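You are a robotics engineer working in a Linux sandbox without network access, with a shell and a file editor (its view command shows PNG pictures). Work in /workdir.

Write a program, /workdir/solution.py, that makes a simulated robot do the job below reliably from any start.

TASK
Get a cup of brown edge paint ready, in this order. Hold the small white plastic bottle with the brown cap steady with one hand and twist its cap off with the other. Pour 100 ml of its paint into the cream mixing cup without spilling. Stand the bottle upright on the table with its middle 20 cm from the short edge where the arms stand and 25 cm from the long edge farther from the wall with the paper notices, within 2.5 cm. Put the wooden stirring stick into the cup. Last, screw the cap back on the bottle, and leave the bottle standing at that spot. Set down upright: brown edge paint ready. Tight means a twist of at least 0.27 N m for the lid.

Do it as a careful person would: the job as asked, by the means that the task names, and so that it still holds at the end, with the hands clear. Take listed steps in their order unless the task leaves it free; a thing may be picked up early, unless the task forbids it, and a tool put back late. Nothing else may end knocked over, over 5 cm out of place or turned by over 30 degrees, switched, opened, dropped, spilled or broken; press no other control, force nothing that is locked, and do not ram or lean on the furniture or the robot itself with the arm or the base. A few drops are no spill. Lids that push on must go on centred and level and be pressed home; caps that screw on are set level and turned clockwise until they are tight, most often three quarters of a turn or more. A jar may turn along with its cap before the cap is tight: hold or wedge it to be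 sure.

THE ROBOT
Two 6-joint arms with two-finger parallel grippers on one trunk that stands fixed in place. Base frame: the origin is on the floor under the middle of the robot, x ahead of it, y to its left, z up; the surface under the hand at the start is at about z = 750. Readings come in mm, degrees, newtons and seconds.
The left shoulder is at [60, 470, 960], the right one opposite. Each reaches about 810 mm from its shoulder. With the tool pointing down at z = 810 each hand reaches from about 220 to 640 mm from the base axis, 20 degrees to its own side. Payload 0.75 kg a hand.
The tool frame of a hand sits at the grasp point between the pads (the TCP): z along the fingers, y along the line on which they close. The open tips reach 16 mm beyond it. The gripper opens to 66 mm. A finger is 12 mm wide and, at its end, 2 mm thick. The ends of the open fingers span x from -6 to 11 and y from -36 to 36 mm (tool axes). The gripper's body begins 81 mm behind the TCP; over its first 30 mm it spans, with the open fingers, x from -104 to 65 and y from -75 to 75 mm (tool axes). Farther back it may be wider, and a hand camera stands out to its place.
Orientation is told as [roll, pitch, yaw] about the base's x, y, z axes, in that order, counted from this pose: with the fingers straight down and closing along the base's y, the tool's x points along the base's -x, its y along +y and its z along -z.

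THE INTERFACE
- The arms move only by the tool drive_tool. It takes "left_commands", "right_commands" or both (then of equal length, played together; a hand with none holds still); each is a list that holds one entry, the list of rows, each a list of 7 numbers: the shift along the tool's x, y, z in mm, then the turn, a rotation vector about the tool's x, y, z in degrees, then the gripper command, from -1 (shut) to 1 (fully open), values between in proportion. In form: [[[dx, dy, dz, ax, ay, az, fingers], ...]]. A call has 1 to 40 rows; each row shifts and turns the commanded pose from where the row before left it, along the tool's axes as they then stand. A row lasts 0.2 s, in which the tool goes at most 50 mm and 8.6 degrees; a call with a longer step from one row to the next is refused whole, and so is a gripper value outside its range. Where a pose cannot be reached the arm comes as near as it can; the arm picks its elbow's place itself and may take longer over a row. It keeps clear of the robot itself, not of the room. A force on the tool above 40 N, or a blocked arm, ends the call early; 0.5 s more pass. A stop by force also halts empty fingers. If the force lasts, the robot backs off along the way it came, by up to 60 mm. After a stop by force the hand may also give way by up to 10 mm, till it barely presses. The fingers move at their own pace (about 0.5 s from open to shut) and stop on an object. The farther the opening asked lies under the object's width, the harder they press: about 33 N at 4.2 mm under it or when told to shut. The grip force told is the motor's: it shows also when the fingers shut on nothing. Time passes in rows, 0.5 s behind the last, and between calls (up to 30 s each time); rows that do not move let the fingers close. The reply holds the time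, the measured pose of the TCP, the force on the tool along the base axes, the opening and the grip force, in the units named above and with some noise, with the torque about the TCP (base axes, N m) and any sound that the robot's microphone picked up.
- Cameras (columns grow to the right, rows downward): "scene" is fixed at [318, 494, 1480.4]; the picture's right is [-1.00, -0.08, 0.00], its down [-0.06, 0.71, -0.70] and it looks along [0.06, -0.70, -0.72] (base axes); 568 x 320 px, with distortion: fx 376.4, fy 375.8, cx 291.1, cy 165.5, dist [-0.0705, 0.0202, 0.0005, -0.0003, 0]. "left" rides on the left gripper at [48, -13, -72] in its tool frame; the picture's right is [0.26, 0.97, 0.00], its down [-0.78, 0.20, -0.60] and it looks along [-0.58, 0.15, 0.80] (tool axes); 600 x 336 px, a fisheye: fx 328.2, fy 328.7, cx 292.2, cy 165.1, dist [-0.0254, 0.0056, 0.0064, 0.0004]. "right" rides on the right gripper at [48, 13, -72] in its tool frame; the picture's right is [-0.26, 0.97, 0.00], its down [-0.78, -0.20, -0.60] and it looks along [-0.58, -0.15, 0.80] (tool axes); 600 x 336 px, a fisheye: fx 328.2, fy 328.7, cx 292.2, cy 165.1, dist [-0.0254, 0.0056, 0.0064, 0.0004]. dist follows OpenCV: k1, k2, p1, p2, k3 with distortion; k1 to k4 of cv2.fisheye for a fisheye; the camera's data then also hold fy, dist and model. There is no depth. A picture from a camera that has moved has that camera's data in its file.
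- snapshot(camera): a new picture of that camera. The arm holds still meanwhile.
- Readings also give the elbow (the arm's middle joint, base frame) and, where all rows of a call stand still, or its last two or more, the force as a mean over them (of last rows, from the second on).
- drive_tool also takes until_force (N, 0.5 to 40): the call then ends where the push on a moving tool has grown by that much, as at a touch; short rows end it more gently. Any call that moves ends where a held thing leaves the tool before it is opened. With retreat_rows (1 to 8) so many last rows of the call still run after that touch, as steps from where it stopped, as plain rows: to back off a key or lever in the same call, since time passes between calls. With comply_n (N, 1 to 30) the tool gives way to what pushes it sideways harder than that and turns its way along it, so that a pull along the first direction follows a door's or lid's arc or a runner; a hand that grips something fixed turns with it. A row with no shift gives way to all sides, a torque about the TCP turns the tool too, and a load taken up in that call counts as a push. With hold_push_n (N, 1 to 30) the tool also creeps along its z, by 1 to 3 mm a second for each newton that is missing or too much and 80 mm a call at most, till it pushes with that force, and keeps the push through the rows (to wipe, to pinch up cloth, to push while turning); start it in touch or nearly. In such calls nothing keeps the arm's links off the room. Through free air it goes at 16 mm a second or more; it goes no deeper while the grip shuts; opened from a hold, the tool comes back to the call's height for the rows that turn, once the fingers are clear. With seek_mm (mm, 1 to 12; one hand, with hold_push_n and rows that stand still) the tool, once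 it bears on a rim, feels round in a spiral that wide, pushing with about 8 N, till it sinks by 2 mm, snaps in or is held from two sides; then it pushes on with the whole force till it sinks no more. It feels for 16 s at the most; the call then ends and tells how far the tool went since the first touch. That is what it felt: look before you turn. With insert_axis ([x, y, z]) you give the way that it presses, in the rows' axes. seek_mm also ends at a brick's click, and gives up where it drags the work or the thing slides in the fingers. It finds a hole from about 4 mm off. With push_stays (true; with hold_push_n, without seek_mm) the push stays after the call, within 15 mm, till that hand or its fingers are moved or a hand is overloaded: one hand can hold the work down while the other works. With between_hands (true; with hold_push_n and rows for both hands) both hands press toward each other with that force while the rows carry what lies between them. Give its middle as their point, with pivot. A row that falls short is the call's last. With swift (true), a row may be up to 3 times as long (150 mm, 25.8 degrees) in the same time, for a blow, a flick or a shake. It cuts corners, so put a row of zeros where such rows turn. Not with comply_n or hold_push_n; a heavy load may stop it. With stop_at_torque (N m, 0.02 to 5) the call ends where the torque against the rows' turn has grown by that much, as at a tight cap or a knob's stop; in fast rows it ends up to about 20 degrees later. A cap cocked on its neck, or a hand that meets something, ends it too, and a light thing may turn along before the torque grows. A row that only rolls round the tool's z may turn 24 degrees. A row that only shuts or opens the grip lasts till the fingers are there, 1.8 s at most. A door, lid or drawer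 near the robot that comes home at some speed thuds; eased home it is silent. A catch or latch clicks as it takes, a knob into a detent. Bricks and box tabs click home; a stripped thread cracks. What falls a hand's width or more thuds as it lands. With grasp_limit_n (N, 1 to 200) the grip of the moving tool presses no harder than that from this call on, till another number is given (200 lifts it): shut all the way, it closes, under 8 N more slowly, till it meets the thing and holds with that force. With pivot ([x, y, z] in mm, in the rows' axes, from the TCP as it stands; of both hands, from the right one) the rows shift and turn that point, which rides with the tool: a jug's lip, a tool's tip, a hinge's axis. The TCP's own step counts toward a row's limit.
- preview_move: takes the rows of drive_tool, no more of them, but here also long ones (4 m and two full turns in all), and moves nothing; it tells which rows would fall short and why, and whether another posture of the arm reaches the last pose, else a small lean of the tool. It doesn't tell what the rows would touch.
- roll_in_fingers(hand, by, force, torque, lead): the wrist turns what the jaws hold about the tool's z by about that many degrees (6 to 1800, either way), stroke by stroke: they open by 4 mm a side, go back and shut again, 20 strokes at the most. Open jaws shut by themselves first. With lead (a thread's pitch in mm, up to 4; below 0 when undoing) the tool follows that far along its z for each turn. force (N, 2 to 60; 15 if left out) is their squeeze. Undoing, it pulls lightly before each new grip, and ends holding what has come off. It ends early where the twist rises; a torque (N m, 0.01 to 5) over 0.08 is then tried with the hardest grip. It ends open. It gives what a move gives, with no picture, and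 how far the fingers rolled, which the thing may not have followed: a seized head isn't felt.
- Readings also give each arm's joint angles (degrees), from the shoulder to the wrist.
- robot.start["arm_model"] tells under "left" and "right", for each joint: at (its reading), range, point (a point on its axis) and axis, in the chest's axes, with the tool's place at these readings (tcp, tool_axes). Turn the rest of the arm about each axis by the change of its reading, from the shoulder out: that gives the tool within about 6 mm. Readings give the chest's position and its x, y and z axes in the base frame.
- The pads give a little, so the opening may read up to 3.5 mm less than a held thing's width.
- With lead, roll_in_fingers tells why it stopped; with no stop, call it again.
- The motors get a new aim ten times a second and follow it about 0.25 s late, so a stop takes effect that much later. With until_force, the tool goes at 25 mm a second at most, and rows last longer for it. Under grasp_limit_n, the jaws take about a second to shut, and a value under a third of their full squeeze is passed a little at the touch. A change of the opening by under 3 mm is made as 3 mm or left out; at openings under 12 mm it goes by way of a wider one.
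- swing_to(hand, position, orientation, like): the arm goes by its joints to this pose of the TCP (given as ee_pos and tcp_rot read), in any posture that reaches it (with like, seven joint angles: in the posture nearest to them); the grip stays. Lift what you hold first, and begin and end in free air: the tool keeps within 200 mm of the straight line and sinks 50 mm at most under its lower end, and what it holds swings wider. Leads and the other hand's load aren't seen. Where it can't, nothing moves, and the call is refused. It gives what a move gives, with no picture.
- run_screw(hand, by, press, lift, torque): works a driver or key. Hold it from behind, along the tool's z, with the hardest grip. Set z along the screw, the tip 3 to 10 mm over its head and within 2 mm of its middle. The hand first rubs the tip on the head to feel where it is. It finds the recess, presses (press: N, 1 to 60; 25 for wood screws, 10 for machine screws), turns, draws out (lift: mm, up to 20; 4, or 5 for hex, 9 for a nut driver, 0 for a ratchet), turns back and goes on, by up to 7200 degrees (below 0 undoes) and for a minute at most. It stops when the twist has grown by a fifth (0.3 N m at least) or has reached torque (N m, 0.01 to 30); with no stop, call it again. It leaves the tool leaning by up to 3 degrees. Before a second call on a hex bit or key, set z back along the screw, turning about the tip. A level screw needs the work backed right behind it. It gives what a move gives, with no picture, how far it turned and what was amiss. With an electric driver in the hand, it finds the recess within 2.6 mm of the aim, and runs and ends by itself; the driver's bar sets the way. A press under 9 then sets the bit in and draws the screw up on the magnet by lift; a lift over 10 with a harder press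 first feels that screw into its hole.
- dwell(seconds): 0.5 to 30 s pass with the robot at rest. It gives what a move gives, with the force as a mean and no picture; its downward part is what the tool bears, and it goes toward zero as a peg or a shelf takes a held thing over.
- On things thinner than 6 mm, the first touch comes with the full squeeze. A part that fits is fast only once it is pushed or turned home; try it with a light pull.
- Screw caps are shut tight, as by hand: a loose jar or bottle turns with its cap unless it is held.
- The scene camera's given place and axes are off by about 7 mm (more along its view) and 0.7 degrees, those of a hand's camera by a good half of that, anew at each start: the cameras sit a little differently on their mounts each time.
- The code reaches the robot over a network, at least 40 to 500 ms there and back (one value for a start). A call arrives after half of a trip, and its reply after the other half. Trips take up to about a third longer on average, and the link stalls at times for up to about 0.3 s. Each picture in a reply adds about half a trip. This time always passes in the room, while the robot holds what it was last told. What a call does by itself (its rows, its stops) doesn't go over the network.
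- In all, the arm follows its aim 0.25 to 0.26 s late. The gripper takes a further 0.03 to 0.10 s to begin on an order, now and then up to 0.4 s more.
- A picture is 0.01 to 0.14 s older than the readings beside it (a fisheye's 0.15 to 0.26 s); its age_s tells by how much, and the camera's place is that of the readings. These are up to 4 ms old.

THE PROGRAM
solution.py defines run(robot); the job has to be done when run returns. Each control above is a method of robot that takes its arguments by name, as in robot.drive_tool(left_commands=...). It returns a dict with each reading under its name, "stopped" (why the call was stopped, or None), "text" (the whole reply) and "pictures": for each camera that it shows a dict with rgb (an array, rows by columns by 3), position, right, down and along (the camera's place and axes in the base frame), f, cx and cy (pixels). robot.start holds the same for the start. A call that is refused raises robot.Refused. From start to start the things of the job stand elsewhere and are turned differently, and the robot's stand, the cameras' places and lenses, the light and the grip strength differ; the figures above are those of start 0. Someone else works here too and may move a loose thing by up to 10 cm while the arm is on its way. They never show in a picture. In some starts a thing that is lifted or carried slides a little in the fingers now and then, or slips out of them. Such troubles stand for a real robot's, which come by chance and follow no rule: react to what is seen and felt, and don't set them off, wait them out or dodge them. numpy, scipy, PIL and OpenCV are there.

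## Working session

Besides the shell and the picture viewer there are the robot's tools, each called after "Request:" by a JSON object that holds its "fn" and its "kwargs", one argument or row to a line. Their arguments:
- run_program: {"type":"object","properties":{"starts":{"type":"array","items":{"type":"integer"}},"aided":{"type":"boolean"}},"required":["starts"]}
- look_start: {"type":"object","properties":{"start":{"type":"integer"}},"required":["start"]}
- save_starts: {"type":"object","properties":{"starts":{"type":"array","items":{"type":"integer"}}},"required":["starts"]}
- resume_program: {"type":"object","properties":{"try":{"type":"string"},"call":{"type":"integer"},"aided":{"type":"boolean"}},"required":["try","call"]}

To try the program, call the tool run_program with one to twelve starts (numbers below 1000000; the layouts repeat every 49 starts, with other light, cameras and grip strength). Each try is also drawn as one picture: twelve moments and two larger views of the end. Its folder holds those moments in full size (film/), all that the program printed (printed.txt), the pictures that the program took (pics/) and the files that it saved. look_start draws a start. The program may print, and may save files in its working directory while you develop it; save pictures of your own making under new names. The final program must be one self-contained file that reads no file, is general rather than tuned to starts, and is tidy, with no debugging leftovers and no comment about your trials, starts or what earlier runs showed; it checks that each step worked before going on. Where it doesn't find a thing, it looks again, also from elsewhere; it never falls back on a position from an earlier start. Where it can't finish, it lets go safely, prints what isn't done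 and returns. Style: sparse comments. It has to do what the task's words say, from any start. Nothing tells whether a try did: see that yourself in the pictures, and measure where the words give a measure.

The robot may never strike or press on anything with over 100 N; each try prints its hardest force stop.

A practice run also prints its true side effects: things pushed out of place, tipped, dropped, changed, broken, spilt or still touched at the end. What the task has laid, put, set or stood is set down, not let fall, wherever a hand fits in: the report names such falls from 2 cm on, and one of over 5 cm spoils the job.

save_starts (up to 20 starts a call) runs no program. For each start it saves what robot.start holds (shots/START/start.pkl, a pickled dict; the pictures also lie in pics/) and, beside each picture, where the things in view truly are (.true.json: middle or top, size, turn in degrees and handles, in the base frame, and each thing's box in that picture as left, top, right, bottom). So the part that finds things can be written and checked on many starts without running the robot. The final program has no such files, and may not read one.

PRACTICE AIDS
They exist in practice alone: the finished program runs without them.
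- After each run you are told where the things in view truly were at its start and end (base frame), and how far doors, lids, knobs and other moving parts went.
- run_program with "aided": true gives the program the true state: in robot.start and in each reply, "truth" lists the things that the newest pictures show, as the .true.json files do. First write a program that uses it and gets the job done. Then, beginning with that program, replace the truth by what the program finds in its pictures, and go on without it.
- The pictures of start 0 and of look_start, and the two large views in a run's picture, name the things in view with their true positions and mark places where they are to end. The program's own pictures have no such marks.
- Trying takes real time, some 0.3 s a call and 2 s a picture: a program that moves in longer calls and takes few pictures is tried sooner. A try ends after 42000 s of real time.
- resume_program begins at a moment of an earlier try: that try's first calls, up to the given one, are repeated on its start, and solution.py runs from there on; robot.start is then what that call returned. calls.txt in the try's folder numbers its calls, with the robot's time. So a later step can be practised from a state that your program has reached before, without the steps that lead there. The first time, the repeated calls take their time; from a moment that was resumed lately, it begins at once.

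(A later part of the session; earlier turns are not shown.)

```bash
cd /workdir; sed -n 236,460p dev/steps.py
```

```text
                arm.grip(26, rows=3, grasp_limit_n=200)
                self.check(arm, arm.go(*arm.fk(path[5]), speed=8))
                arm.grip(66)
                self.cup = self.cup + arm.fk(path[4])[0] - arm.fk(path[3])[0]
                self.known.loosen("cup", 1)
            self.find_again("cup", arm)
            self.park(arm)

    def hold_bottle(self):
        """End with the left hand holding the bottle on the table, where the right hand can stand over it."""
        if self.capped and self.grasp_cost(self.mouth) > 52:
            self.carry_by_cap(self.work_spot())
        place = None if self.under_right(self.mouth) else self.work_spot()
        self.take_bottle()
        if not self.under_right(self.mouth):
            self.carry(self.left, self.work_spot() if place is None else place)

    def roll(self, angle, step=8.0, **options):
        """Turn the right hand about its own axis, clockwise from above."""
        arm, rows = self.right, math.ceil(abs(angle) / step)
        arm.goal = arm.goal + [0, 0, 0, 0, 0, angle]
        return arm.play(arm.cmd + np.outer(np.arange(1, rows + 1) / rows, [0, 0, 0, 0, 0, angle]), **options)

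    def shift_grip(self, angle):
        arm = self.right
        arm.relax()
        arm.grip(50, rows=2)
        self.check(arm, self.roll(angle))
        arm.grip(0)

    def pull_cap(self):
        """Lift the cap, unless the bottle follows it."""
        arm, p, level = self.right, self.right.p, self.left.p[2]
        for lift in (10, 18, 26):
            stopped = arm.go(p + lift * UP, speed=4, free=False)
            note("pulled", arm.p - p, self.left.p[2] - level)  #D
            if stopped or self.left.p[2] > level + 2.5:
                break
            if arm.p[2] > p[2] + 11:
                return True
        arm.go(p, speed=4, free=False)
        return False

    def unscrew(self):
        arm = self.right
        for _ in range(4):
            note("cap width", arm.width)  #D
            if not 28 < arm.width < 36:
                raise Stuck("the cap is not between the fingers")
            stopped = self.roll(-166 - arm.goal[5])
            arm.relax()
            if not stopped and self.pull_cap():
                return
            self.shift_grip(160 - arm.goal[5])
        raise Stuck("the cap does not come off")

    def uncap(self):
        arm = self.right
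        self.reach_cap((0,), 160)
        arm.grip(0)
        cap = (self.mouth + CAP_SEAT * UP - arm.p) @ arm.R
        self.unscrew()
        arm.holds, arm.load, self.capped = "cap", np.array([[*cap, 19]]), False
        self.back_off(arm, 40)
        if not self.sight_bottle(arm, 10) or arm.width < 28:
            raise Stuck("the bottle does not look open")

    def pour_pose(self, R, tilt, high):
        """The left hand's pose with the bottle, upright at R, tilted to the hand's left and its lip so high over the cup."""
        ahead = unit(R[:, 2] * [1, 1, 0])
        out, turn = np.cross(UP, ahead), rot(-tilt * ahead)
        lip = self.cup + np.interp(tilt, [0, 30, 45, 55, 70], [-85, -55, -32, -12, 2]) * out - 6 * ahead + high * UP
        return lip - 13 * turn @ out - turn @ R @ self.left.mouth, turn @ R

    def pour_heights(self, R):
        """For each tilt, the lowest height of the lip at which bottle and hand stay clear of the cup."""
        balls, heights = np.vstack([hand_balls(self.left.width, 1), self.left.load]), []
        for tilt in TILTS:
            high, margin = np.interp(tilt, [0, 60, 90], [90, 40, 16]), np.interp(tilt, [45, 62], [15, 9])
            while post_gap(placed(balls, *self.pour_pose(R, tilt, high)), self.cup, 35) < margin:
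                high += 2
            heights.append(high)
        return np.maximum.accumulate(heights[::-1])[::-1]

    def plan_pour(self):
        """The way to the cup, the pose and heights for pouring, and a posture from which the right hand sees the paint rise."""
        left, right = self.left, self.right
        level, ways, mask = self.upright(left), [], self.field(right)
        heights = self.pour_heights(level)
        for turn in range(-100, 101, 5):
            R = rz(turn) @ level
            poses = [self.pour_pose(R, *at) for at in zip(TILTS, heights)]
            carries = [(*carry, None) for carry in self.carries(left, poses[0][0] + R @ left.mouth, turn)]
            carry = self.rank(left, carries, start=left.goal, touching=("arm", "table"))
            pour = carry and self.rank(left, [(0.05 * abs(turn), poses, None)], start=carry[1][-1], touching=("arm", "table", "cup"))
            if pour:
                ways.append((carry[0] + pour[0], carry[1], pour[1], R))
        for cost, carry, pour, R in sorted(ways, key=lambda way: way[0])[::3]:
            sweep = np.vstack([left.balls(q) for q in carry[::3] + pour[::2]])
            watch = self.rank(right, self.pour_views(mask, pour[-4]), need=18, other=sweep)
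            if watch:
                note("pour way", heights.round(), round(cost), round(watch[0]), round(self.last_gap), watch[2], pour[-4].round(), watch[1][0].round())  #D
                return carry, R, heights, watch[1][0]
        raise Stuck("there is no way to pour and watch")

    def pour_views(self, mask, q):
        left, right = self.left, self.right
        (p, R), balls = left.fk(q), left.balls(q)
        for azimuth, (distance, rise) in itertools.product(range(165, 360, 15), ((210, 59), (250, 59), (300, 58), (340, 52), (400, 50))):
            eye = self.cup + distance * rz(azimuth) @ ry(-rise)[:, 0]
            cup = Lathe(self.cup, UP, eye)
            line, rim = cup.arc(30, -47, 1.9, 4.4, 15)[0], cup_outline(cup)[0][::3]
            neck = bottle_outline(Lathe(p + R @ left.mouth, R @ left.up, eye), False)[0][:50:3]
            P = np.vstack([line, rim, neck])
            clear = np.r_[in_sight(eye, P[:-len(neck)], balls), in_sight(eye, neck, balls[:-len(left.load)])]
            weight = np.r_[np.full(len(line), 5), np.full(len(rim) + len(neck), 2)]
            if clear[:len(line)].sum() < 11:
                continue
            for at, turned in self.viewpoints(right, self.cup, [distance], [rise], [azimuth], ((-0.33, -0.3), (-0.6, -0.3))):
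                seen = clear & mask.sees((P - at) @ turned)
                yield weight @ ~seen + 0.15 * (distance - 210), [(at, turned)], (azimuth, distance, int(weight @ ~seen))

    def watch(self, rim):
        """From the right hand: the cup, the bottle's mouth if it shows, and the millilitres in the cup if they do."""
        left, view = self.left, self.look("right")
        mouth, axis = rim[0] + left.p + left.R @ left.mouth - self.cup, between(UP, rim[1]) @ left.R @ left.up
        found = find_bottle(view, grid(mouth, [18, 18, 9], 3), 3, False, axis)
        if found and found.share > 0.6:
            # The height is better known from the arm than from the apparent size.
            ray = found[0] - view.eye
            mouth, axis = found[0] + 0.6 * ray * (mouth[2] - found[0][2]) / ray[2], found[1]
        else:
            found = None
        view.hide_balls(bottle_balls(mouth, axis) + [0, 0, 0, 1])
        x, _, share, _ = fit(view, lambda x: cup_outline(Lathe(x[:3], lean(rim[1], x[3:]), view.eye)), [*rim[0], 0, 0], [3, 3, 1, 0.3, 0.3], (4, 2, 2))
        level = paint_level(view, x[:3], lean(rim[1], x[3:])) if share > 0.35 else None
        note("watch", view.rgb.shape[0] * 0, (x[:3] - rim[0]).round(1), round(share, 2), found and found.share, np.array(paint_level.last))  #D
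        return found and between(rim[1], UP) @ (mouth - x[:3]), level and millilitres(level)

    def bring_to_cup(self):
        """Place the right hand to watch the cup, and carry the bottle next to it."""
        self.cup_moved()
        for _ in range(4):
            carry, R, heights, q = self.plan_pour()
            self.travel(self.right, q)
            self.right.relax()
            view, aimed = self.look("right"), self.cup
            view.hide_balls(self.left.balls())
            rim = self.spot_cup(view, self.cup, 130)
            note("rim", rim and (rim[0], np.degrees(rim[1][:2]), self.cup, rim.share))  #D
            if not rim:
                self.find_again("cup", self.right)
            elif norm(self.cup - aimed) < 10:
                self.check(self.left, self.left.follow(carry, speed=16, turn=4))
                self.look("left")  #D
                return R, heights, rim
        raise Stuck("the cup does not stay in sight")

    def tilt_to(self, R, heights, tilt, **how):
        arm = self.left
        now = math.degrees(math.acos(min(1, (arm.fk(arm.goal)[1] @ arm.up)[2])))
        poses = [self.pour_pose(R, t, np.interp(t, TILTS, heights)) for t in np.linspace(now, tilt, int(abs(tilt - now) / 5) + 2)[1:]]
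        path = next(arm.traces(poses, arm.goal), None)
        self.check(arm, arm.follow(path, **how) if path else "out of reach")

    def pour(self, wanted=100.0):
        arm = self.left
        R, heights, rim = self.bring_to_cup()
        for tilt in (30, 45, 52):
            self.tilt_to(R, heights, tilt, speed=12, turn=4)
            arm.settle(2.0)
            offset, poured = self.watch(rim)
            if offset is not None:
                note("cup from lip", arm.p + arm.R @ arm.mouth - offset - self.cup)  #D
                self.cup = arm.p + arm.R @ arm.mouth - offset
        if poured is None:
            raise Stuck("the inside of the cup is not in sight")
        for _ in range(4):
            history, blind = [(arm.reply["clock"], poured)], 0
            while True:
                earlier = history[max(0, len(history) - 3)]
                flow = (poured - earlier[1]) / max(history[-1][0] - earlier[0], 1)
                note("pour", arm.reply["clock"], round(tilt, 1), round(poured, 1), round(flow, 1))  #D
                if poured + 0.7 * flow + 1.5 >= wanted or blind > 1 or (tilt >= TILTS[-1] and flow < 0.2):
                    break
                # The paint is thick: what it has yet to give at this tilt is some seconds' flow.
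                more = np.clip(0.45 * (wanted - poured - 2.5 * flow), 2, 11)
                tilt = min(tilt + 3, np.interp(more - np.interp(tilt, *HELD_ML), -HELD_ML[1], HELD_ML[0]))
                self.tilt_to(R, heights, tilt, speed=12, turn=4)
                offset, seen = self.watch(rim)
                if offset is not None:
                    self.cup[:2] += 0.4 * np.clip(arm.p + arm.R @ arm.mouth - offset - self.cup, -6, 6)[:2]
                blind = blind + 1 if seen is None else 0
                poured = max(poured - 2, seen or 0)
                history.append((arm.reply["clock"], poured))
            self.tilt_to(R, heights, max(tilt - 22, 50), speed=25, turn=8)
            arm.call("dwell", seconds=3)
            seen = [ml for ml in (self.watch(rim)[1] for _ in range(3)) if ml is not None]
            poured = np.median(seen) if seen else poured
            note("poured", seen)  #D
            if poured > wanted - 4 or tilt >= TILTS[-1]:
                break
            tilt -= 3
            self.tilt_to(R, heights, tilt, speed=12, turn=4)
        self.tilt_to(R, heights, 0, speed=14, turn=4)
        if abs(poured - wanted) > 10:
            self.faults.append(f"the cup holds about {poured:.0f} ml")

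    def stand_bottle(self):
        self.park(self.right)
        self.cup_moved()
        self.carry(self.left, self.spot())
        self.let_go(self.left)
        if not self.sight_bottle(self.left, 30):
            raise Stuck("the bottle does not stand at its spot")
        note("spot", self.spot(), self.mouth)  #D
```

```bash
cd /workdir; cat dev/finish.py; cat dev/body.py
```

```text
    def stick_grasps(self, stick):
        for end, roll, slant in itertools.product((0, 180), (0, 180), (0, 15, 30, 45)):
            R = aim(stick[2] + end, 90 - slant, roll)
            tip = np.r_[stick[:2], TABLE] - STICK_GRIP * rz(stick[2] + end)[:, 0] - R @ [-2 if roll else 8, 0, 16.5]
            yield 0.3 * abs(slant - 25) + 0.15 * roll, [(tip + high * UP, R) for high in (90, 60, 30, 0, -6)], (end, roll, slant)

    def stick_grasp(self, stick):
        return self.rank(self.left, self.stick_grasps(stick), need=6, width=32, touching=("table",))

    def rakes(self):
        """Ways to draw the stick sideways with both fingertips, to where it can be taken."""
        for side, length in itertools.product((90, -90), (40, 60, 80, 110)):
            out = rz(self.stick[2] + side)[:, 0]
            after = np.r_[(self.stick - length * out)[:2], self.stick[2]]
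            points, grasp = stick_outline(after)[0], self.stick_grasp(after)
            free = min(np.linalg.norm((points - thing)[:, :2], axis=1).min() for thing in (self.cup, self.mouth)) > 42
            for lean, roll in itertools.product((5, 12, 20, 28, 36), (0, 180)) if grasp and free and self.on_table(points, 10, 600).all() else ():
                R = aim(self.stick[2] + side, 90 - lean, roll)
                tip = np.r_[self.stick[:2], TABLE] - R @ [-2 if roll else 8, 0, 16.5]
                places = [(20, 70), (20, 10), (20, -4), (8 - length, -4), (14 - length, 20), (14 - length, 70)]
                yield grasp[0] + 0.2 * length + 0.3 * lean, [(tip + far * out + high * UP, R) for far, high in places], out * (length + 12)

    def rake(self):
        arm = self.left
        arm.grip(60)
        path, draw = self.plan(arm, self.rakes(), "the stick", need=5, touching=("table",))
        self.travel(arm, path[0])
        self.check(arm, arm.go(*arm.fk(path[1]), speed=10, settle=1.0))
        if self.press_down(arm, 13, 28):
            self.check(arm, arm.go(arm.p - draw - 1.5 * UP, speed=4, free=False))
            note("raked", arm.p, arm.force)  #D
            arm.relax()
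        self.check(arm, arm.follow(path[-2:], speed=10))
        self.find_again("stick", arm)

    def sight_stick(self, arm, reach):
        heading = self.stick[2]
        found = self.spot_stick(self.look(arm.name), self.stick, reach + 100)
        self.stick[2] = heading + wrap(2 * (self.stick[2] - heading)) / 2
        note("stick", found, self.stick, np.array(find_stick.share))  #D
        return found

    def take_stick(self):
        arm = self.left
        self.seek("stick", arm)
        note("stick", self.stick)  #D
        for _ in range(6):
            grasp = self.stick_grasp(self.stick)
            if not grasp:
                self.rake()
                continue
            note("plan", "the stick", round(grasp[0]), "gap", round(self.last_gap), grasp[2])  #D
            _, path, way = grasp
            arm.grip(32)
            self.travel(arm, path[0])
            aimed = self.stick.copy()
            if not self.sight_stick(arm, 110):
                self.find_again("stick", arm)
                continue
            if norm(self.stick - aimed) > 25:
                continue
            for stage in (2, 3):
                p, R = next(poses for _, poses, tag in self.stick_grasps(self.stick) if tag == way)[stage]
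                self.check(arm, arm.go(p + 10 * UP * (stage == 3), R, speed=10, settle=1.0))
                if stage == 2:
                    self.sight_stick(arm, 20)
            if self.press_down(arm, 13, 28):
                self.check(arm, arm.go(arm.p - 1.5 * UP, speed=4, free=False))
                arm.grip(0)
                note("stick width", arm.width, arm.force, arm.p - p)  #D
                along = rz(self.stick[2] + way[0])[:, 0]
                arm.tip, arm.along = (np.array([*self.stick[:2], arm.p[2] - p[2] + TABLE + 2]) + 75 * along - arm.p) @ arm.R, along @ arm.R
                stopped = arm.go(arm.fk(arm.goal)[0] + 70 * UP, speed=8, free=False)
                if not stopped and 9 < arm.width < 17:
                    arm.holds, arm.load = "stick", chain(arm.tip - 7 * arm.along, arm.tip - 143 * arm.along, [8] * 10)
                    return
            arm.grip(32)
            self.check(arm, arm.go(p + 90 * UP, speed=12, free=False))
        raise Stuck("the stick could not be picked up")

    def insertions(self):
        arm = self.left
        for azimuth, slope, spin in itertools.product(range(0, 360, 30), (8, 16), range(0, 360, 15)):
            out = rz(azimuth)[:, 0]
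            down = rz(azimuth) @ ry(slope) @ -UP
            R = rot(spin * down) @ between(arm.along, down)
            tip = self.cup - slope / 2 * out - (CUP - CUP_FLOOR - 5) * UP
            nearness = out @ unit((self.mouth - self.cup) * [1, 1, 0]) + out @ unit((self.left.shoulder - self.mouth) * [1, 1, 0]) / 2
            poses = [(tip - R @ arm.tip + high * UP, R) for high in (125, 80, 40, 0)]
            yield 8 * nearness - 0.3 * slope + 12, poses, (R, tip - self.cup, out)

    def over_cup(self):
        """Hold the stick over the cup, once that is seen to stand where it was aimed at."""
        arm = self.left
        self.cup_moved()
        for _ in range(4):
            path, way = self.plan(arm, self.insertions(), "the cup", need=5, load=arm.load[-3:])
            self.travel(arm, path[0])
            moved = self.cup_moved()
            if moved is None:
                poses = self.viewpoints(self.right, self.cup, (260, 330), (35, 50), range(180, 360, 20), ((-0.33, -0.3),))
                moved = self.cup_moved(self.peer(self.right, poses, cup_outline(Lathe(self.cup, UP, self.right.shoulder))[0][::3]))
                self.park(self.right)
            if not moved:
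                return way
        raise Stuck("the cup does not stay in its place")

    def dip_stick(self):
        arm = self.left
        R, tip, out = self.over_cup()
        self.look("left")  #D
        self.check(arm, arm.go(self.cup + tip - R @ arm.tip + 105 * UP, R, speed=8, settle=2.0))
        self.check(arm, arm.go(self.cup + tip - R @ arm.tip, speed=8))
        self.look("left")  #D
        arm.relax()
        arm.grip(24, rows=3)
        arm.grip(50, rows=3)
        arm.holds, arm.load = None, NOTHING
        p = arm.fk(arm.goal)[0]
        self.check(arm, arm.go(p - 35 * R[:, 2], speed=6))
        self.check(arm, arm.go(p - 50 * R[:, 2] + 50 * UP, speed=12))
        arm.grip(66)
        self.handle = self.cup + 40 * out + 36 * UP
        return self.sight_handle(self.look("left")) or self.sight_handle(self.look("scene"))

    def sight_handle(self, view):
        cup = find_cup(view, grid(self.cup, [32, 32, 8 * view.fisheye], 4), 4)
        top = cup and find_handle(view, cup.place)
        note("handle", cup and cup.place, top, cup and find_handle.score)  #D
        if top is not None:
            self.handle = self.cup + top - cup.place
        return top is not None

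    def cap_in_hand(self):
        """The held cap's middle and its upward axis, in the tool frame."""
        arm, view = self.right, self.look("right", cap=True)

        def outline(x):
            lathe = Lathe(arm.p + arm.R @ x[:3], arm.R @ lean(-UP, x[3:]), view.eye)
            return join(cap_outline(lathe), lathe.near_arc(16.4, -8, 26, DARK_IN, 0.8))

        found = fit(view, outline, [*arm.load[0, :3], 0, 0], [3, 1, 3, 1.5, 1.5], (10, 5, 3, 2))
        note("cap in hand", found.x, found.share, arm.load[0, :3])  #D
        if found.share > 0.45:
            arm.load[0, :3] = found.x[:3]

    def regrip(self):
        self.hold_bottle()

    def cap_offset(self):
        """Where the held cap's opening is, from the bottle's mouth."""
        arm = self.right
        return arm.p + arm.R @ (arm.load[0, :3] + [0, 0, 8]) - self.mouth

    def cap_pose(self, R, axis, tilt, aside, high, along=0):
        """The right hand's pose with the cap tilted about axis, its opening so far toward its low side and so high over the mouth."""
        R = rot(tilt * axis) @ R
        return self.mouth + aside * np.cross(axis, UP) + high * UP + along * axis - R @ (self.right.load[0, :3] + [0, 0, 8]), R

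    def hooks(self):
        for cost, _, R in self.cap_grasps((0,), -140):
            for axis in (R[:, 0], -R[:, 0]):
                poses = [self.cap_pose(R, axis, *at) for at in ((0, 0, 60), (HOOK, 2.5, 22), (HOOK, -5, -6), (0, 0, -15))]
                yield cost - 10 * np.cross(axis, UP) @ self.left.R[:, 2], poses, (R, axis)

    def seat_cap(self):
        """Hook the tilted cap's low side over the neck, then level it; tells whether it sank on."""
        arm = self.right
        path, way = self.plan(arm, self.hooks(), "the bottle's mouth", touching=("bottle", "arm"))
        self.travel(arm, path[0])
        self.cap_in_hand()
        if not self.sight_bottle(arm, 36):
            raise Stuck("the bottle's mouth is not in sight")
        self.check(arm, arm.go(*self.cap_pose(*way, HOOK, 2.5, 22), speed=8, settle=1.0))
        self.sight_bottle(arm, 6)
        self.check(arm, arm.go(*self.cap_pose(*way, HOOK, 2.5, 8), speed=4, settle=0.7))
        for at in ((HOOK, 2.5, -3), (HOOK, -2, -4.5, 2.5), (HOOK, -3.5, -5.5, -2.5), (HOOK, -5, -6), (0, -4, -7.5), (0, 0, -14)):
            self.check(arm, arm.go(*self.cap_pose(*way, *at), speed=2, turn=1.5, free=False))
            note("hook", self.cap_offset(), arm.force.round())  #D
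        self.look("right")  #D
        return self.cap_offset()[2] < -4.5

    def tighten(self):
        """Turn the cap till it resists firmly; tells whether it went far enough for that to mean tight."""
        arm, turned, slack, twists, seat = self.right, 0, 3, [0], self.cap_offset()
        while turned < 700 and twists[-1] < TWIST and sum(twist > 0.25 for twist in twists) < 30:
            before = arm.q[5]
            if before > 160:
                arm.relax()
                if self.pull_cap():
                    return False
                self.shift_grip(-150)
                continue
            if slack < 3:
                self.roll(np.clip((TWIST + 0.06 - arm.twist) / WRIST_SPRING, 0.6, 3))
                slack = slack + 1 if abs(arm.twist) < 0.13 else 0
            elif self.roll(min(168 - before, 50), 5 if turned < 180 else 1.5, stop_at_torque=0.12):
                slack = 0
            turned += arm.q[5] - before
            twists.append(arm.twist)
            note("twist", turned, arm.twist, self.cap_offset(), arm.reply.get("sound"))  #D
            # A cap that only lies on the rim wanders off as it turns.
            if norm((self.cap_offset() - seat)[:2]) > 8:
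                return False
        self.look("right")  #D
        print(f"[{turned:.0f} {max(twists):.2f}]", end=" ")  #D
        return turned > 180 and max(twists) > 0.34

    def screw_cap(self):
        arm = self.right
        for _ in range(6):
            if self.seat_cap():
                if self.tighten():
                    return
                self.unscrew()
            arm.relax()
            self.check(arm, arm.go(arm.p + 45 * UP, speed=6, free=False))
        raise Stuck("the cap does not take the thread")

    def leave(self):
        left, right = self.left, self.right
        self.capped = True
        self.let_go(right)
        self.park(right)
        if norm((self.mouth - self.spot())[:2]) > 9:
            self.carry(left, self.spot())
        self.let_go(left)
        for _ in range(3):
            seen = self.sight_bottle(left, 36)
            self.park(left)
            if not seen:
                self.seek("bottle", left)
            note("off spot", self.mouth - self.spot())  #D
            if norm((self.mouth - self.spot())[:2]) < 12:
                return
            self.carry_by_cap(self.spot())
        raise Stuck("the bottle does not stay at its spot")


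BODY_BALLS = 25


def hand_balls(width, side):
    """Balls (x, y, z, radius) that cover a gripper, in its tool frame."""
    finger = [(3, 2, 11, 5.5), (3, 4.5, 1, 8.5), *[(3 + s * x, y, z, r) for s in (1, -1) for x, y, z, r in
                                                    ((5, 8, -12, 9), (10, 12, -26, 11), (16, 17, -44, 14), (14, 19, -62, 14))]]
    body = [*[(0, y, -87, 23) for y in (-58, -32, 0, 32, 58)], (0, 0, -105, 35), (-85, 0, -108, 33), (-50, 0, -112, 20),
            (54, -13 * side, -80, 16), (0, 0, -145, 32), (0, 0, -190, 32)]
    return np.array(body + [(x, s * (width / 2 + y), z, r) for s in (1, -1) for x, y, z, r in finger], float)


def placed(balls, p, R):
    return np.c_[balls[:, :3] @ R.T + p, balls[:, 3]]


def chain(a, b, radii):
    return np.c_[np.linspace(a, b, len(radii)), radii]


def bottle_balls(mouth, axis):
    depths, radii = np.array([[7, 22, 50, 68, 88, 108, 128], [17, 19, 29, 30, 30, 30, 31]])
    return np.c_[mouth - np.outer(depths, axis), radii]


def post_gap(balls, top, radius):
    out, above = np.linalg.norm(balls[:, :2] - top[:2], axis=1) - radius, balls[:, 2] - top[2]
    return (np.hypot(np.maximum(out, 0), np.maximum(above, 0)) + np.minimum(np.maximum(out, above), 0) - balls[:, 3]).min()


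def ball_gap(a, b):
    return (np.linalg.norm(a[:, None, :3] - b[:, :3], axis=-1) - a[:, 3:] - b[:, 3]).min()


def in_sight(eye, P, balls):
    rays, centres = P - eye, balls[:, :3] - eye
    share = np.clip(rays @ centres.T / (rays * rays).sum(1)[:, None], 0, 1)
    return (np.linalg.norm(share[..., None] * rays[:, None] - centres, axis=-1) > balls[:, 3]).all(1)
```

```bash
cd /workdir; cat dev/vision.py; cat dev/shapes.py
```

```text
class View:
    """A picture with its camera model and the distance of whatever hides part of it."""

    def __init__(self, picture, camera):
        self.camera, self.rgb = camera, picture["rgb"].astype(np.float32)
        self.grey = np.log(self.rgb.mean(-1) + 20)
        self.size = np.array(self.rgb.shape[1::-1])
        u, _, vt = np.linalg.svd([picture["right"], picture["down"], picture["along"]])
        self.eye, self.R = np.array(picture["position"], float), u @ vt
        self.f, self.c = np.array([picture["f"], picture["fy"]]), np.array([picture["cx"], picture["cy"]])
        self.dist, self.fisheye = np.array(picture["dist"], float), picture["model"] == "fisheye"
        self.depth = np.full(self.rgb.shape[:2], 1e4, np.float32)

    def bend(self, t):
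        k, s = self.dist, t * t
        if self.fisheye:
            return t * (1 + s * (k[0] + s * (k[1] + s * (k[2] + s * k[3]))))
        return t * (1 + s * (k[0] + s * (k[1] + s * k[4])))

    def project(self, P):
        q = (np.asarray(P, float) - self.eye) @ self.R.T
        r = np.maximum(np.hypot(q[..., 0], q[..., 1]), 1e-9)
        t = np.minimum(np.arctan2(r, q[..., 2]), 1.5 if self.fisheye else 0.95)
        return q[..., :2] * (self.bend(t if self.fisheye else np.tan(t)) / r)[..., None] * self.f + self.c

    def sample(self, uv, image=None, how=cv2.INTER_LINEAR):
        image = self.rgb if image is None else image
        flat = np.asarray(uv, np.float32).reshape(-1, 2)
        places = np.resize(flat, (len(flat) // 1000 + 1, 1000, 2))
        out = cv2.remap(image, places, None, how, borderMode=cv2.BORDER_REPLICATE)
        return out.reshape(-1, *image.shape[2:])[:len(flat)].reshape(*np.shape(uv)[:-1], *image.shape[2:])

    def sees(self, P, uv=None):
        uv = self.project(P) if uv is None else uv
        free = self.sample(uv, self.depth, cv2.INTER_NEAREST) > np.linalg.norm(P - self.eye, axis=-1)
        return free & ((uv > 2) & (uv < self.size - 3)).all(-1)

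    def hide_hull(self, P, distance=0.0):
        cover = np.zeros(self.depth.shape, np.uint8)
        cv2.fillConvexPoly(cover, cv2.convexHull(np.round(self.project(P)).astype(np.int32)), 1)
        self.depth[(cover > 0) & (self.depth > distance)] = distance

    def hide_balls(self, balls):
        turn = np.linspace(0, 2 * np.pi, 12, endpoint=False)[:, None]
        for ball in balls:
            ray = ball[:3] - self.eye
            if ray @ self.R[2] > ball[3]:
                a, b = across(unit(ray))
                self.hide_hull(ball[:3] + ball[3] * (np.cos(turn) * a + np.sin(turn) * b), np.linalg.norm(ray))

    def colour(self, P):
        """The median colour at those points that are in sight."""
        seen = self.sees(P)
        return np.median(self.sample(self.project(P))[seen], 0) + 8 if seen.any() else np.full(3, np.nan)

    def grain(self, blur):
        """The direction of the edges, as cosine and sine of twice the gradient's angle."""
        r, g, b = np.moveaxis(np.log(cv2.GaussianBlur(self.rgb, (0, 0), blur) + 20), -1, 0)
        gy, gx = np.gradient(np.stack([(r + g + b) / 3, 1.5 * (r - b), r + b - 2 * g]), axis=(1, 2))
        xx, yy, xy = (gx * gx).sum(0), (gy * gy).sum(0), (gx * gy).sum(0)
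        return (np.stack([xx - yy, 2 * xy], -1) / (xx + yy + (0.018 / blur) ** 2)[..., None]).astype(np.float32)


def across(axis):
    a = unit(np.cross(axis, [1.0, 0, 0] if abs(axis[0]) < 0.8 else [0, 1.0, 0]))
    return a, np.cross(axis, a)


def lean(axis, x):
    a, b = across(axis)
    return unit(axis + math.radians(x[0]) * a + math.radians(x[1]) * b)


def grid(centre, half, step):
    axes = [np.arange(-(h // s), h // s + 1) * s for h, s in zip(half, np.broadcast_to(step, 3))]
    return np.asarray(centre, float) + np.stack(np.meshgrid(*axes), -1).reshape(-1, 3)


# An outline is (points, tangents, points just inside, kinds); a kind tells what the edge looks like.
DARK_IN, LIGHT_IN, ANY, LIGHT_LINE, DARK_LINE = range(5)


def join(*outlines):
    return tuple(np.concatenate(parts, -2) for parts in zip(*outlines))


def segment(a, b, inward, n, kind):
    P = np.linspace(a, b, n)
    return P, np.tile(unit(P[-1] - P[0]), (n, 1)), P + inward, np.full((n, 1), kind)


def contrast(profile, kinds):
    """How well each step of the colour profiles across an outline looks like its kind of edge."""
    profile = profile + 20
    grey = profile.mean(-1)
    level = grey.mean(1, keepdims=True)
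    rise = (grey[:, 5:-1] - grey[:, 1:-5]) / level
    tint = profile / grey[..., None]
    tint = np.linalg.norm(tint[:, 5:-1] - tint[:, 1:-5], axis=-1)
    line = (grey[:, 3:-3] - (grey[:, 6:] + grey[:, :-6]) / 2) / level
    return 100 * np.choose(kinds, [rise, -rise, np.hypot(rise, 2.5 * tint), line, -line])


Fit = collections.namedtuple("Fit", "x met share spread")


def fit(view, outline, x, sigma, reaches, centre=None, floor=3.0):
    """Fit outline(x) to the picture's edges. Gives x, the points that met an edge, their share and the covariance of x."""
    x = np.array(x, float)
    centre, sigma = x.copy() if centre is None else np.array(centre, float), np.asarray(sigma, float)
    for reach in reaches:
        P, T, inner, kinds = outline(x)
        uv = view.project(P)
        normal = unit(view.project(P + 0.1 * T) - uv)[:, ::-1] * [1, -1]
        normal *= np.where(((uv - view.project(inner)) * normal).sum(1) < 0, -1, 1)[:, None]
        steps = np.arange(-reach - 3, reach + 3.1, 0.5)
        strength = contrast(view.sample(uv[:, None] + normal[:, None] * steps[:, None]), kinds)
        steps = steps[3:-3]
        k = 3 + np.argmax((strength * np.exp(-0.5 * (steps / reach) ** 2))[:, 3:-3], 1)
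        i = np.arange(len(k))
        for _ in range(2):
            k = k + (strength[i, k + 1] > strength[i, k]) - (strength[i, k - 1] > strength[i, k]).astype(int)
        a, b, c = strength[i, k - 1], strength[i, k], strength[i, k + 1]
        found = steps[k] + 0.25 * np.clip((c - a) / np.maximum(2 * b - a - c, 1e-6), -1, 1)
        seen = view.sees(P, uv) & view.sees(P, uv + normal * found[:, None])
        valid = seen & (b > floor)
        J = np.stack([((view.project(outline(x + 0.02 * e)[0]) - uv) * normal).sum(1) / 0.02 for e in np.eye(len(x))], 1)
        step = np.zeros(len(x))
        for spread in np.geomspace(max(reach / 2, 0.7), max(reach / 6, 0.6), 6):
            w = 4 * valid * np.clip(b / (3 * floor), 0, 1) / (1 + ((found - J @ step) / spread) ** 2) ** 2
            step = np.linalg.solve(J.T * w @ J + np.diag(sigma**-2.0), J.T * w @ found + (centre - x) / sigma**2)
        x += step
    met = valid & (np.abs(found - J @ step) < 1.0)
    return Fit(x, met, met.sum() / (0.7 * seen.sum() + 0.3 * len(seen)), np.linalg.inv(J.T * (w / 9) @ J + np.diag(0.01 / sigma**2)))


def search(view, outline, places, step, count):
    """The few places, well apart, at which the outline runs most nearly along the picture's edges."""
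    uv = view.project(places)
    places = places[((uv > -60) & (uv < view.size + 60)).all(1)]
    if not len(places):
        return []
    pixels = step * view.f[0] / np.median(np.linalg.norm(places - view.eye, axis=1))
    grain, scores = view.grain(max(0.8, pixels / 2.5)), []
    for i in range(0, len(places), 2000):
        P, T = outline(places[i:i + 2000])[:2]
        uv = view.project(P)
        u, v = np.moveaxis(unit(view.project(P + 0.3 * T) - uv), -1, 0)
        edges, seen = view.sample(uv, grain), view.sees(P, uv)
        agree = edges[..., 0] * (v * v - u * u) - edges[..., 1] * 2 * u * v
        scores.append((agree * seen).sum(1) / (0.5 * seen.sum(1) + 0.5 * seen.shape[1]))
    scores, best = np.concatenate(scores), []
    while len(best) < count and scores.max() > 0.1:
        best.append(places[scores.argmax()])
        scores[np.linalg.norm(places - best[-1], axis=1) < 3.1 * step] = 0
    return best


class Lathe:
    """Outlines of a round thing as seen from eye; heights count along axis from origin, which may be many places."""

    def __init__(self, origin, axis, eye, sight=None):
        self.origin, self.axis = np.asarray(origin, float)[..., None, :], np.asarray(axis, float)
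        self.high = (eye - self.origin) @ self.axis
        flat = eye - self.origin - self.high[..., None] * self.axis
        self.off = np.maximum(np.linalg.norm(flat, axis=-1), 1e-6)
        self.near = flat / self.off[..., None]
        self.side = np.cross(self.axis, self.near)
        self.sight = sight or (np.median(self.high), np.median(self.off))

    def spoke(self, angle):
        return np.cos(angle)[..., None] * self.near + np.sin(angle)[..., None] * self.side

    def limb(self, r, h, flare=0.0):
        return np.arccos(np.clip((r + flare * (self.high - h)) / self.off, -0.995, 0.995))

    def arc(self, r, h, first, last, n, kind=ANY):
        angle = first + (last - first) * (np.arange(n) + 0.5) / n
        middle, spoke = self.origin + h * self.axis, self.spoke(angle)
        P = middle + r * spoke
        return P, self.spoke(angle + np.pi / 2), P - 0.05 * r * spoke, np.full((*P.shape[:-1], 1), kind)

    def near_arc(self, r, h, n, kind=ANY, share=1.0):
        return self.arc(r, h, -share * self.limb(r, h), share * self.limb(r, h), n, kind)

    def far_arc(self, r, h, n, kind=ANY):
        return self.arc(r, h, self.limb(r, h), 2 * np.pi - self.limb(r, h), n, kind)

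    def walls(self, r0, h0, r1, h1, n, kind=ANY):
        flare = (r1 - r0) / (h1 - h0)
        spoke = self.spoke(self.limb(r0, h0, flare) * np.repeat([1, -1], n))
        t = np.tile((np.arange(n) + 0.5) / n, 2)[:, None]
        middle = self.origin + (h0 + t * (h1 - h0)) * self.axis
        P = middle + (r0 + t * (r1 - r0)) * spoke
        return P, self.axis + flare * spoke, middle, np.full((*P.shape[:-1], 1), kind)


# The bottle's heights count from its mouth, the cup's from its rim, the cap's from its middle.
TABLE, BOTTLE, CUP = 750.0, 148.0, 90.0
PLATFORM = np.array([[-200.0, -620, 767], [172, 620, 833]])
CAP_SEAT, CUP_FLOOR = -5.0, 2.5


def cap_outline(lathe, h=0.0):
    if lathe.sight[0] < h + 8:
        return join(lathe.walls(16.5, h - 7, 16.5, h + 5, 6), lathe.near_arc(16.0, h + 8, 14))
    return join(lathe.far_arc(16.1, h + 7.8, 26), lathe.walls(16.5, h - 8, 16.5, h + 6, 4))


def ring_outline(lathe, fine):
    if not fine:
        return lathe.near_arc(15.8, -17.6, 16, DARK_LINE, 0.9)
    up = 1 if lathe.sight[0] > -17.6 else -1
    return join(lathe.near_arc(16.4, -17.6 - 0.6 * up, 24, DARK_IN), lathe.near_arc(14.0, -17.6 + 0.9 * up, 24, LIGHT_IN, 0.9))


def body_outline(lathe):
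    parts = [lathe.walls(28, -146, 28, -47, 12), lathe.walls(27.4, -42, 15.4, -22, 5)]
    if lathe.sight[0] > 30 + lathe.sight[1]:
        parts[1] = lathe.arc(27.6, -44, lathe.limb(28, -44), lathe.limb(28, -44) + 0.7, 5)
        parts.append(lathe.arc(27.6, -44, -lathe.limb(28, -44), -lathe.limb(28, -44) - 0.7, 5))
    if lathe.sight[0] > -100:
        parts.append(lathe.near_arc(27.5, -148, 8))
    return join(*parts)


def bottle_outline(lathe, capped):
    high, off = lathe.sight
    close = math.hypot(high, off) < 170
    if capped:
        edge = lathe.near_arc(16.4, -18.2, 14, DARK_IN, 0.9)
        return join(cap_outline(lathe, CAP_SEAT), edge, body_outline(lathe))
    if high > 0.3 * off:
        neck = join(lathe.near_arc(13.0, 0, 16, DARK_IN), lathe.far_arc(13.7, 0, 12), lathe.walls(14, -15, 14, -1, 3))
    else:
        neck = join(lathe.walls(14, -15, 14, -1, 5), lathe.near_arc(14, 0, 10))
    return join(ring_outline(lathe, close and abs(high) > 0.4 * off), neck, body_outline(lathe))


def cup_outline(lathe):
    return join(lathe.far_arc(35.0, 0, 30), lathe.near_arc(33.5, 0, 20, DARK_IN, 0.9),
                lathe.walls(28, -90, 35, 0, 10), lathe.near_arc(28, -90, 12))


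def stick_outline(x, z=TABLE + 3.5):
    along, side = rz(x[2])[:, 0], rz(x[2])[:, 1]
    middle = np.array([x[0], x[1], z])
    return join(*[segment(middle + s * 7 * side - 66 * along, middle + s * 7 * side + 66 * along, -s * side, 16, ANY) for s in (1, -1)],
                *[segment(middle + s * 75 * along - 3 * side, middle + s * 75 * along + 3 * side, -s * along, 4, ANY) for s in (1, -1)])


def corner_points(x):
    """The table's corner, and a point on its long and on its short edge."""
    return np.array([x[0], x[1], TABLE]) + [0 * UP, 220 * rz(x[2])[:, 0], -220 * rz(x[3])[:, 1]]


def corner_outline(x):
    corner, *ends = corner_points(x)
    return join(*[segment(corner + (end - corner) / 22, end, unit(other - corner), 40, LIGHT_IN) for end, other in (ends, ends[::-1])])


FINGER_EDGES = (((6.5, 0.2, 16.4), (-0.4, 0.2, 16.5), 8), ((-2.5, 0.47, 13.9), (-19.84, 5.18, -35), 20),
                ((8.77, 3.31, 14), (15.65, 17.78, -20), 20))
FINGER = np.array([(-2, 0, 17), (8, 0, 17), (9, 4, 17), (-21, 4.5, -35), (17, 19, -20), (22, 30, -50), (-30, 30, -55), (-30, 7, -55)])


def calibrate_mount(picture, p, R, width):
    """A hand camera's true place and axes in the tool frame, from the edges of the fingers."""
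    view = View(picture, None)
    P, T, inner, kinds = join(*[segment(np.add(a, [0, width / 2, 0]) * [1, s, 1], np.add(b, [0, width / 2, 0]) * [1, s, 1], 0, n, DARK_IN)
                                for s in (1, -1) for a, b, n in FINGER_EDGES])
    inner = np.sign(P * [0, 1, 0]) * (width / 2 + 3) + [3, 0, 0]
    P, T, inner = P @ R.T + p, T @ R.T, inner @ R.T + p
    uv = view.project(P)
    normal = unit(view.project(P + 0.1 * T) - uv)[:, ::-1] * [1, -1]
    normal *= 2 * np.sign(((uv - view.project(inner)) * normal).sum(1))[:, None]
    grey = cv2.GaussianBlur(np.log(view.rgb.mean(-1) + 15), (0, 0), 1.2)
    shifts = grid(0, [15] * 3, 1.25)
    shifts = shifts[np.linalg.norm(shifts, axis=1) < 16]
    uv = view.project(P - shifts[:, None])
    best = np.clip(view.sample(uv + normal, grey) - view.sample(uv - normal, grey), -0.1, 0.4).mean(1).argmax()

    def outline(x):
        return (P - view.eye - x[:3]) @ rot(x[3:]) + view.eye, T, (inner - view.eye - x[:3]) @ rot(x[3:]) + view.eye, kinds

    x = fit(view, outline, [*shifts[best], 0, 0, 0], [8, 8, 8, 0.5, 0.5, 0.5], (6, 4, 3, 3), np.zeros(6), 8.0).x
    return (view.eye + x[:3] - p) @ R, view.R @ rot(-x[3:]) @ R


Sighting = collections.namedtuple("Sighting", "place axis share spread")


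def find_round(view, outline, places, step, axis, check):
    """Where a round thing's outline fits best, or None."""
    best = None
    sigma = [20, 20, np.ptp(places[:, 2]) / 2 + (4.0 if view.fisheye else 0.3), *[2.5 if view.fisheye else 0.5] * 2]
    for place in search(view, lambda P: outline(Lathe(P, axis, view.eye)), places, step, 5):
        pixels, sight = step * view.f[0] / norm(place - view.eye), Lathe(place, axis, view.eye).sight
        x, _, share, spread = fit(view, lambda x: outline(Lathe(x[:3], lean(axis, x[3:]), view.eye, sight)), [*place, 0, 0],
                                  sigma, (max(3, round(1.5 * pixels)), 3, 2, 2))
        if share > (best.share if best else 0.5) and check(Lathe(x[:3], lean(axis, x[3:]), view.eye)):
            best = Sighting(x[:3], lean(axis, x[3:]), share, spread)
    return best


def is_brown(colour, white):
    r, g, b = colour / white
    return bool(g < 0.7 and r > 1.05 * g and r > 1.05 * b and g > 0.8 * b)


def find_bottle(view, places, step, capped, axis=UP):
    def check(lathe):
        white = view.colour(lathe.arc(23, -35, -1, 1, 9)[0])
        if capped:
            return any(is_brown(view.colour(lathe.arc(r, CAP_SEAT + h, -1, 1, 9)[0]), white) for r, h in ((16.5, 2), (10, 8)))
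        return not view.colour(lathe.near_arc(15.8, -17.6, 9, share=0.7)[0]).mean() > 0.93 * white.mean()

    return find_round(view, lambda lathe: bottle_outline(lathe, capped), places, step, axis, check)


def find_cup(view, places, step):
    def check(lathe):
        wall = view.colour(lathe.far_arc(32, -10, 12)[0])
        return bool(wall.mean() > 0.3 * np.percentile(view.rgb, 95) and wall.max() < 1.6 * wall.min())

    return find_round(view, cup_outline, places, step, UP, check)


def plan_view(view, centre, half, step, z):
    """The picture laid flat at height z, with rows along y and columns along x, and which of it is in sight."""
    x, y = np.meshgrid(*[np.arange(c - half, c + half + 0.1, step) for c in centre[:2]])
    P = np.stack([x, y, np.full(x.shape, z)], -1)
    return P, view.sample(view.project(P)), view.sees(P)


def find_stick(view, centre, half, allowed):
    """The stick's middle and heading, as x, y and degrees, or None."""
    P, rgb, seen = plan_view(view, centre, half, 2.0, TABLE + 3)
    allowed = allowed(P)
    seen &= allowed
    warm = np.log((rgb[..., 0] + 15) / (rgb[..., 2] + 15))
    ground = cv2.medianBlur(np.clip(128 + 100 * warm, 0, 255).astype(np.uint8), 25) / 100.0 - 1.28
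    warm = (np.clip(warm - ground, 0, 0.3) * seen * (rgb[..., 1] > 0.55 * rgb[..., 0])).astype(np.float32)
    u, v = np.meshgrid(*[np.arange(-50, 51) * 2.0] * 2)
    candidates = []
    for heading in range(0, 180, 4):
        a, b = np.abs(np.tensordot(rz(heading)[:2, :2].T, [u, v], 1))
        core, around = (a < 74) & (b < 5.5), (a < 98) & (b < 20) & ((a > 79) | (b > 11))
        score = cv2.filter2D(warm, -1, (core / core.sum() - 1.5 * around / around.sum()).astype(np.float32)) * allowed
        candidates.append((score.max(), *P.reshape(-1, 3)[score.argmax(), :2], heading))
    score, *x = max(candidates)
    found = fit(view, stick_outline, x, [6, 6, 3], (5 if view.fisheye else 2, 3, 2))
    find_stick.share = score, found.share  #D
    return found.x if score > 0.05 and found.share > 0.4 else None


def find_handle(view, rim):
    """The upper end of a stick that leans in the cup, or None."""
    warm, best = np.log((view.rgb[..., 0] + 15) / (view.rgb[..., 2] + 15)), (0.1, None)
    for azimuth, slew, foot in itertools.product(range(0, 360, 6), (-50, -25, 0, 25, 50), (24, 10)):
        low = rim - foot * rz(azimuth + slew)[:, 0] - (CUP - CUP_FLOOR) * UP
        along = unit(rim + 31 * rz(azimuth)[:, 0] - low)
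        P = low + np.arange(85, 146, 5.0)[:, None] * along
        beside = 14 * unit(np.cross(along, view.eye - rim))
        middle, *sides = [view.sample(view.project(P + s * beside), warm) for s in (0, 1, -1)]
        score = (np.clip(middle - np.max(sides, 0), 0, 0.3) * view.sees(P)).mean()
        if score > best[0]:
            best = score, low + 150 * along
    find_handle.score = best[0]  #D
    return best[1]


def line_scores(view, P, outward, signed=True):
    """How sharp a step of brightness runs along each row of points P; a signed one is darker outward."""
    uv = view.project(P)
    normal = unit(np.gradient(uv, axis=-2))[..., ::-1] * [1, -1]
    pixels = ((view.project(P + outward) - uv) * normal).sum(-1, keepdims=True)
    normal *= np.sign(pixels) * np.maximum(1.2, 0.6 * np.abs(pixels))
    a, b, c, d = [view.sample(uv + t * normal, view.grey) for t in (-3, -1, 1, 3)]
    beside = np.maximum(np.abs(a - b), np.abs(c - d))
    step = (b - c - beside / 2) / 0.3 if signed else (np.abs(b - c) - beside) / 0.08
    return (np.clip(step, 0, 1) * (view.sees(P, uv) & view.sees(P, uv + 2 * normal))).sum(-1)


def lines(x, y, z):
    return np.stack(np.broadcast_arrays(x, y, z), -1)


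def hide_platform(view):
    """The platform's front runs beside the table's edge and must not be taken for it."""
    front = PLATFORM[1, 0]
    x, z = front + np.arange(-28, 29.0), PLATFORM[0 if view.eye[0] > front else 1, 2]
    score = line_scores(view, lines(x[:, None], np.arange(-600, 601, 8.0), z), [-1, 0, 0])
    peaks = (score > max(0.45 * score.max(), 8)) & (score >= np.roll(score, -1))
    front = x[peaks.argmax()] + 8 if peaks.any() and not view.fisheye else front + 5
    for y in np.arange(PLATFORM[0, 1], PLATFORM[1, 1], 40):
        view.hide_hull(np.array(list(itertools.product((60, front), (y, y + 42), PLATFORM[:, 2]))))


def find_corner(view, guess, reach, step, headings):
    """The table's heading, the corner of its near short and left long edge, and how well each of the two shows."""
    offsets, run = np.arange(-reach, reach + 0.1, step)[:, None], np.arange(0, 400 if view.fisheye else 700, 8.0)
    best = []
    for heading in headings:
        R = rz(heading)
        # Seen toward the robot, the steel mirrors the dark platform, so that edge may be the darker side.
        short = line_scores(view, lines(offsets, -run, 0) @ R.T + guess, -step * R[:, 0], view.eye[0] < 400)
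        long = line_scores(view, lines(run, offsets, 0) @ R.T + guess, step * R[:, 1])
        corner = guess + R @ [offsets[short.argmax(), 0], offsets[long.argmax(), 0], 0]
        best.append((heading, corner, np.array([short.max(), long.max()])))
    return max(best, key=lambda found: np.sqrt(found[2]).sum())


def cup_radius(level):
    return 26.5 + 7 * level / CUP


def millilitres(level):
    a, b = cup_radius(CUP_FLOOR), cup_radius(level)
    return math.pi * (level - CUP_FLOOR) * (a * a + a * b + b * b) / 3000


def paint_level(view, rim, axis):
    """The height above the table at which the cup's far wall meets the paint, or None where that is not in sight."""
    lathe, levels = Lathe(rim, axis, view.eye), np.arange(CUP_FLOOR, 70, 0.25)
    spokes = lathe.spoke(np.radians(np.arange(110, 251, 4.0)))
    P = rim + (levels - CUP)[:, None, None] * axis + cup_radius(levels)[:, None, None] * spokes
    ray = view.eye - P
    through = P + ray * (((rim - P) @ axis) / (ray @ axis))[..., None] - rim
    seen = view.sees(P) & (np.linalg.norm(through, axis=-1) < 31.5)
    if seen[len(levels) // 2].sum() < 10:
        return None
    red = cv2.GaussianBlur(np.log((view.rgb[..., 0] + 20) / (view.rgb[..., 1] + 20)), (0, 0), 0.8)
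    red -= np.median(view.sample(view.project(lathe.far_arc(33, -8, 30)[0]), red))
    above, below = [view.sample(view.project(P + s * axis), 3 * red - view.grey) for s in (1.8, -1.8)]
    painted = np.clip(view.sample(view.project(P - 5 * axis), red) / 0.12, 0, 1)
    score = (np.clip(below - above, 0, 0.9) * painted * seen).sum(1) / np.maximum(seen.sum(1), 12)
    paint_level.last = score.max(), seen[score.argmax()].sum()  #D
    if score.max() < 0.12:
        return CUP_FLOOR
    weight = np.maximum(score - 0.6 * score.max(), 0) * (np.abs(levels - levels[score.argmax()]) < 4)
    return float(weight @ levels / weight.sum())
```

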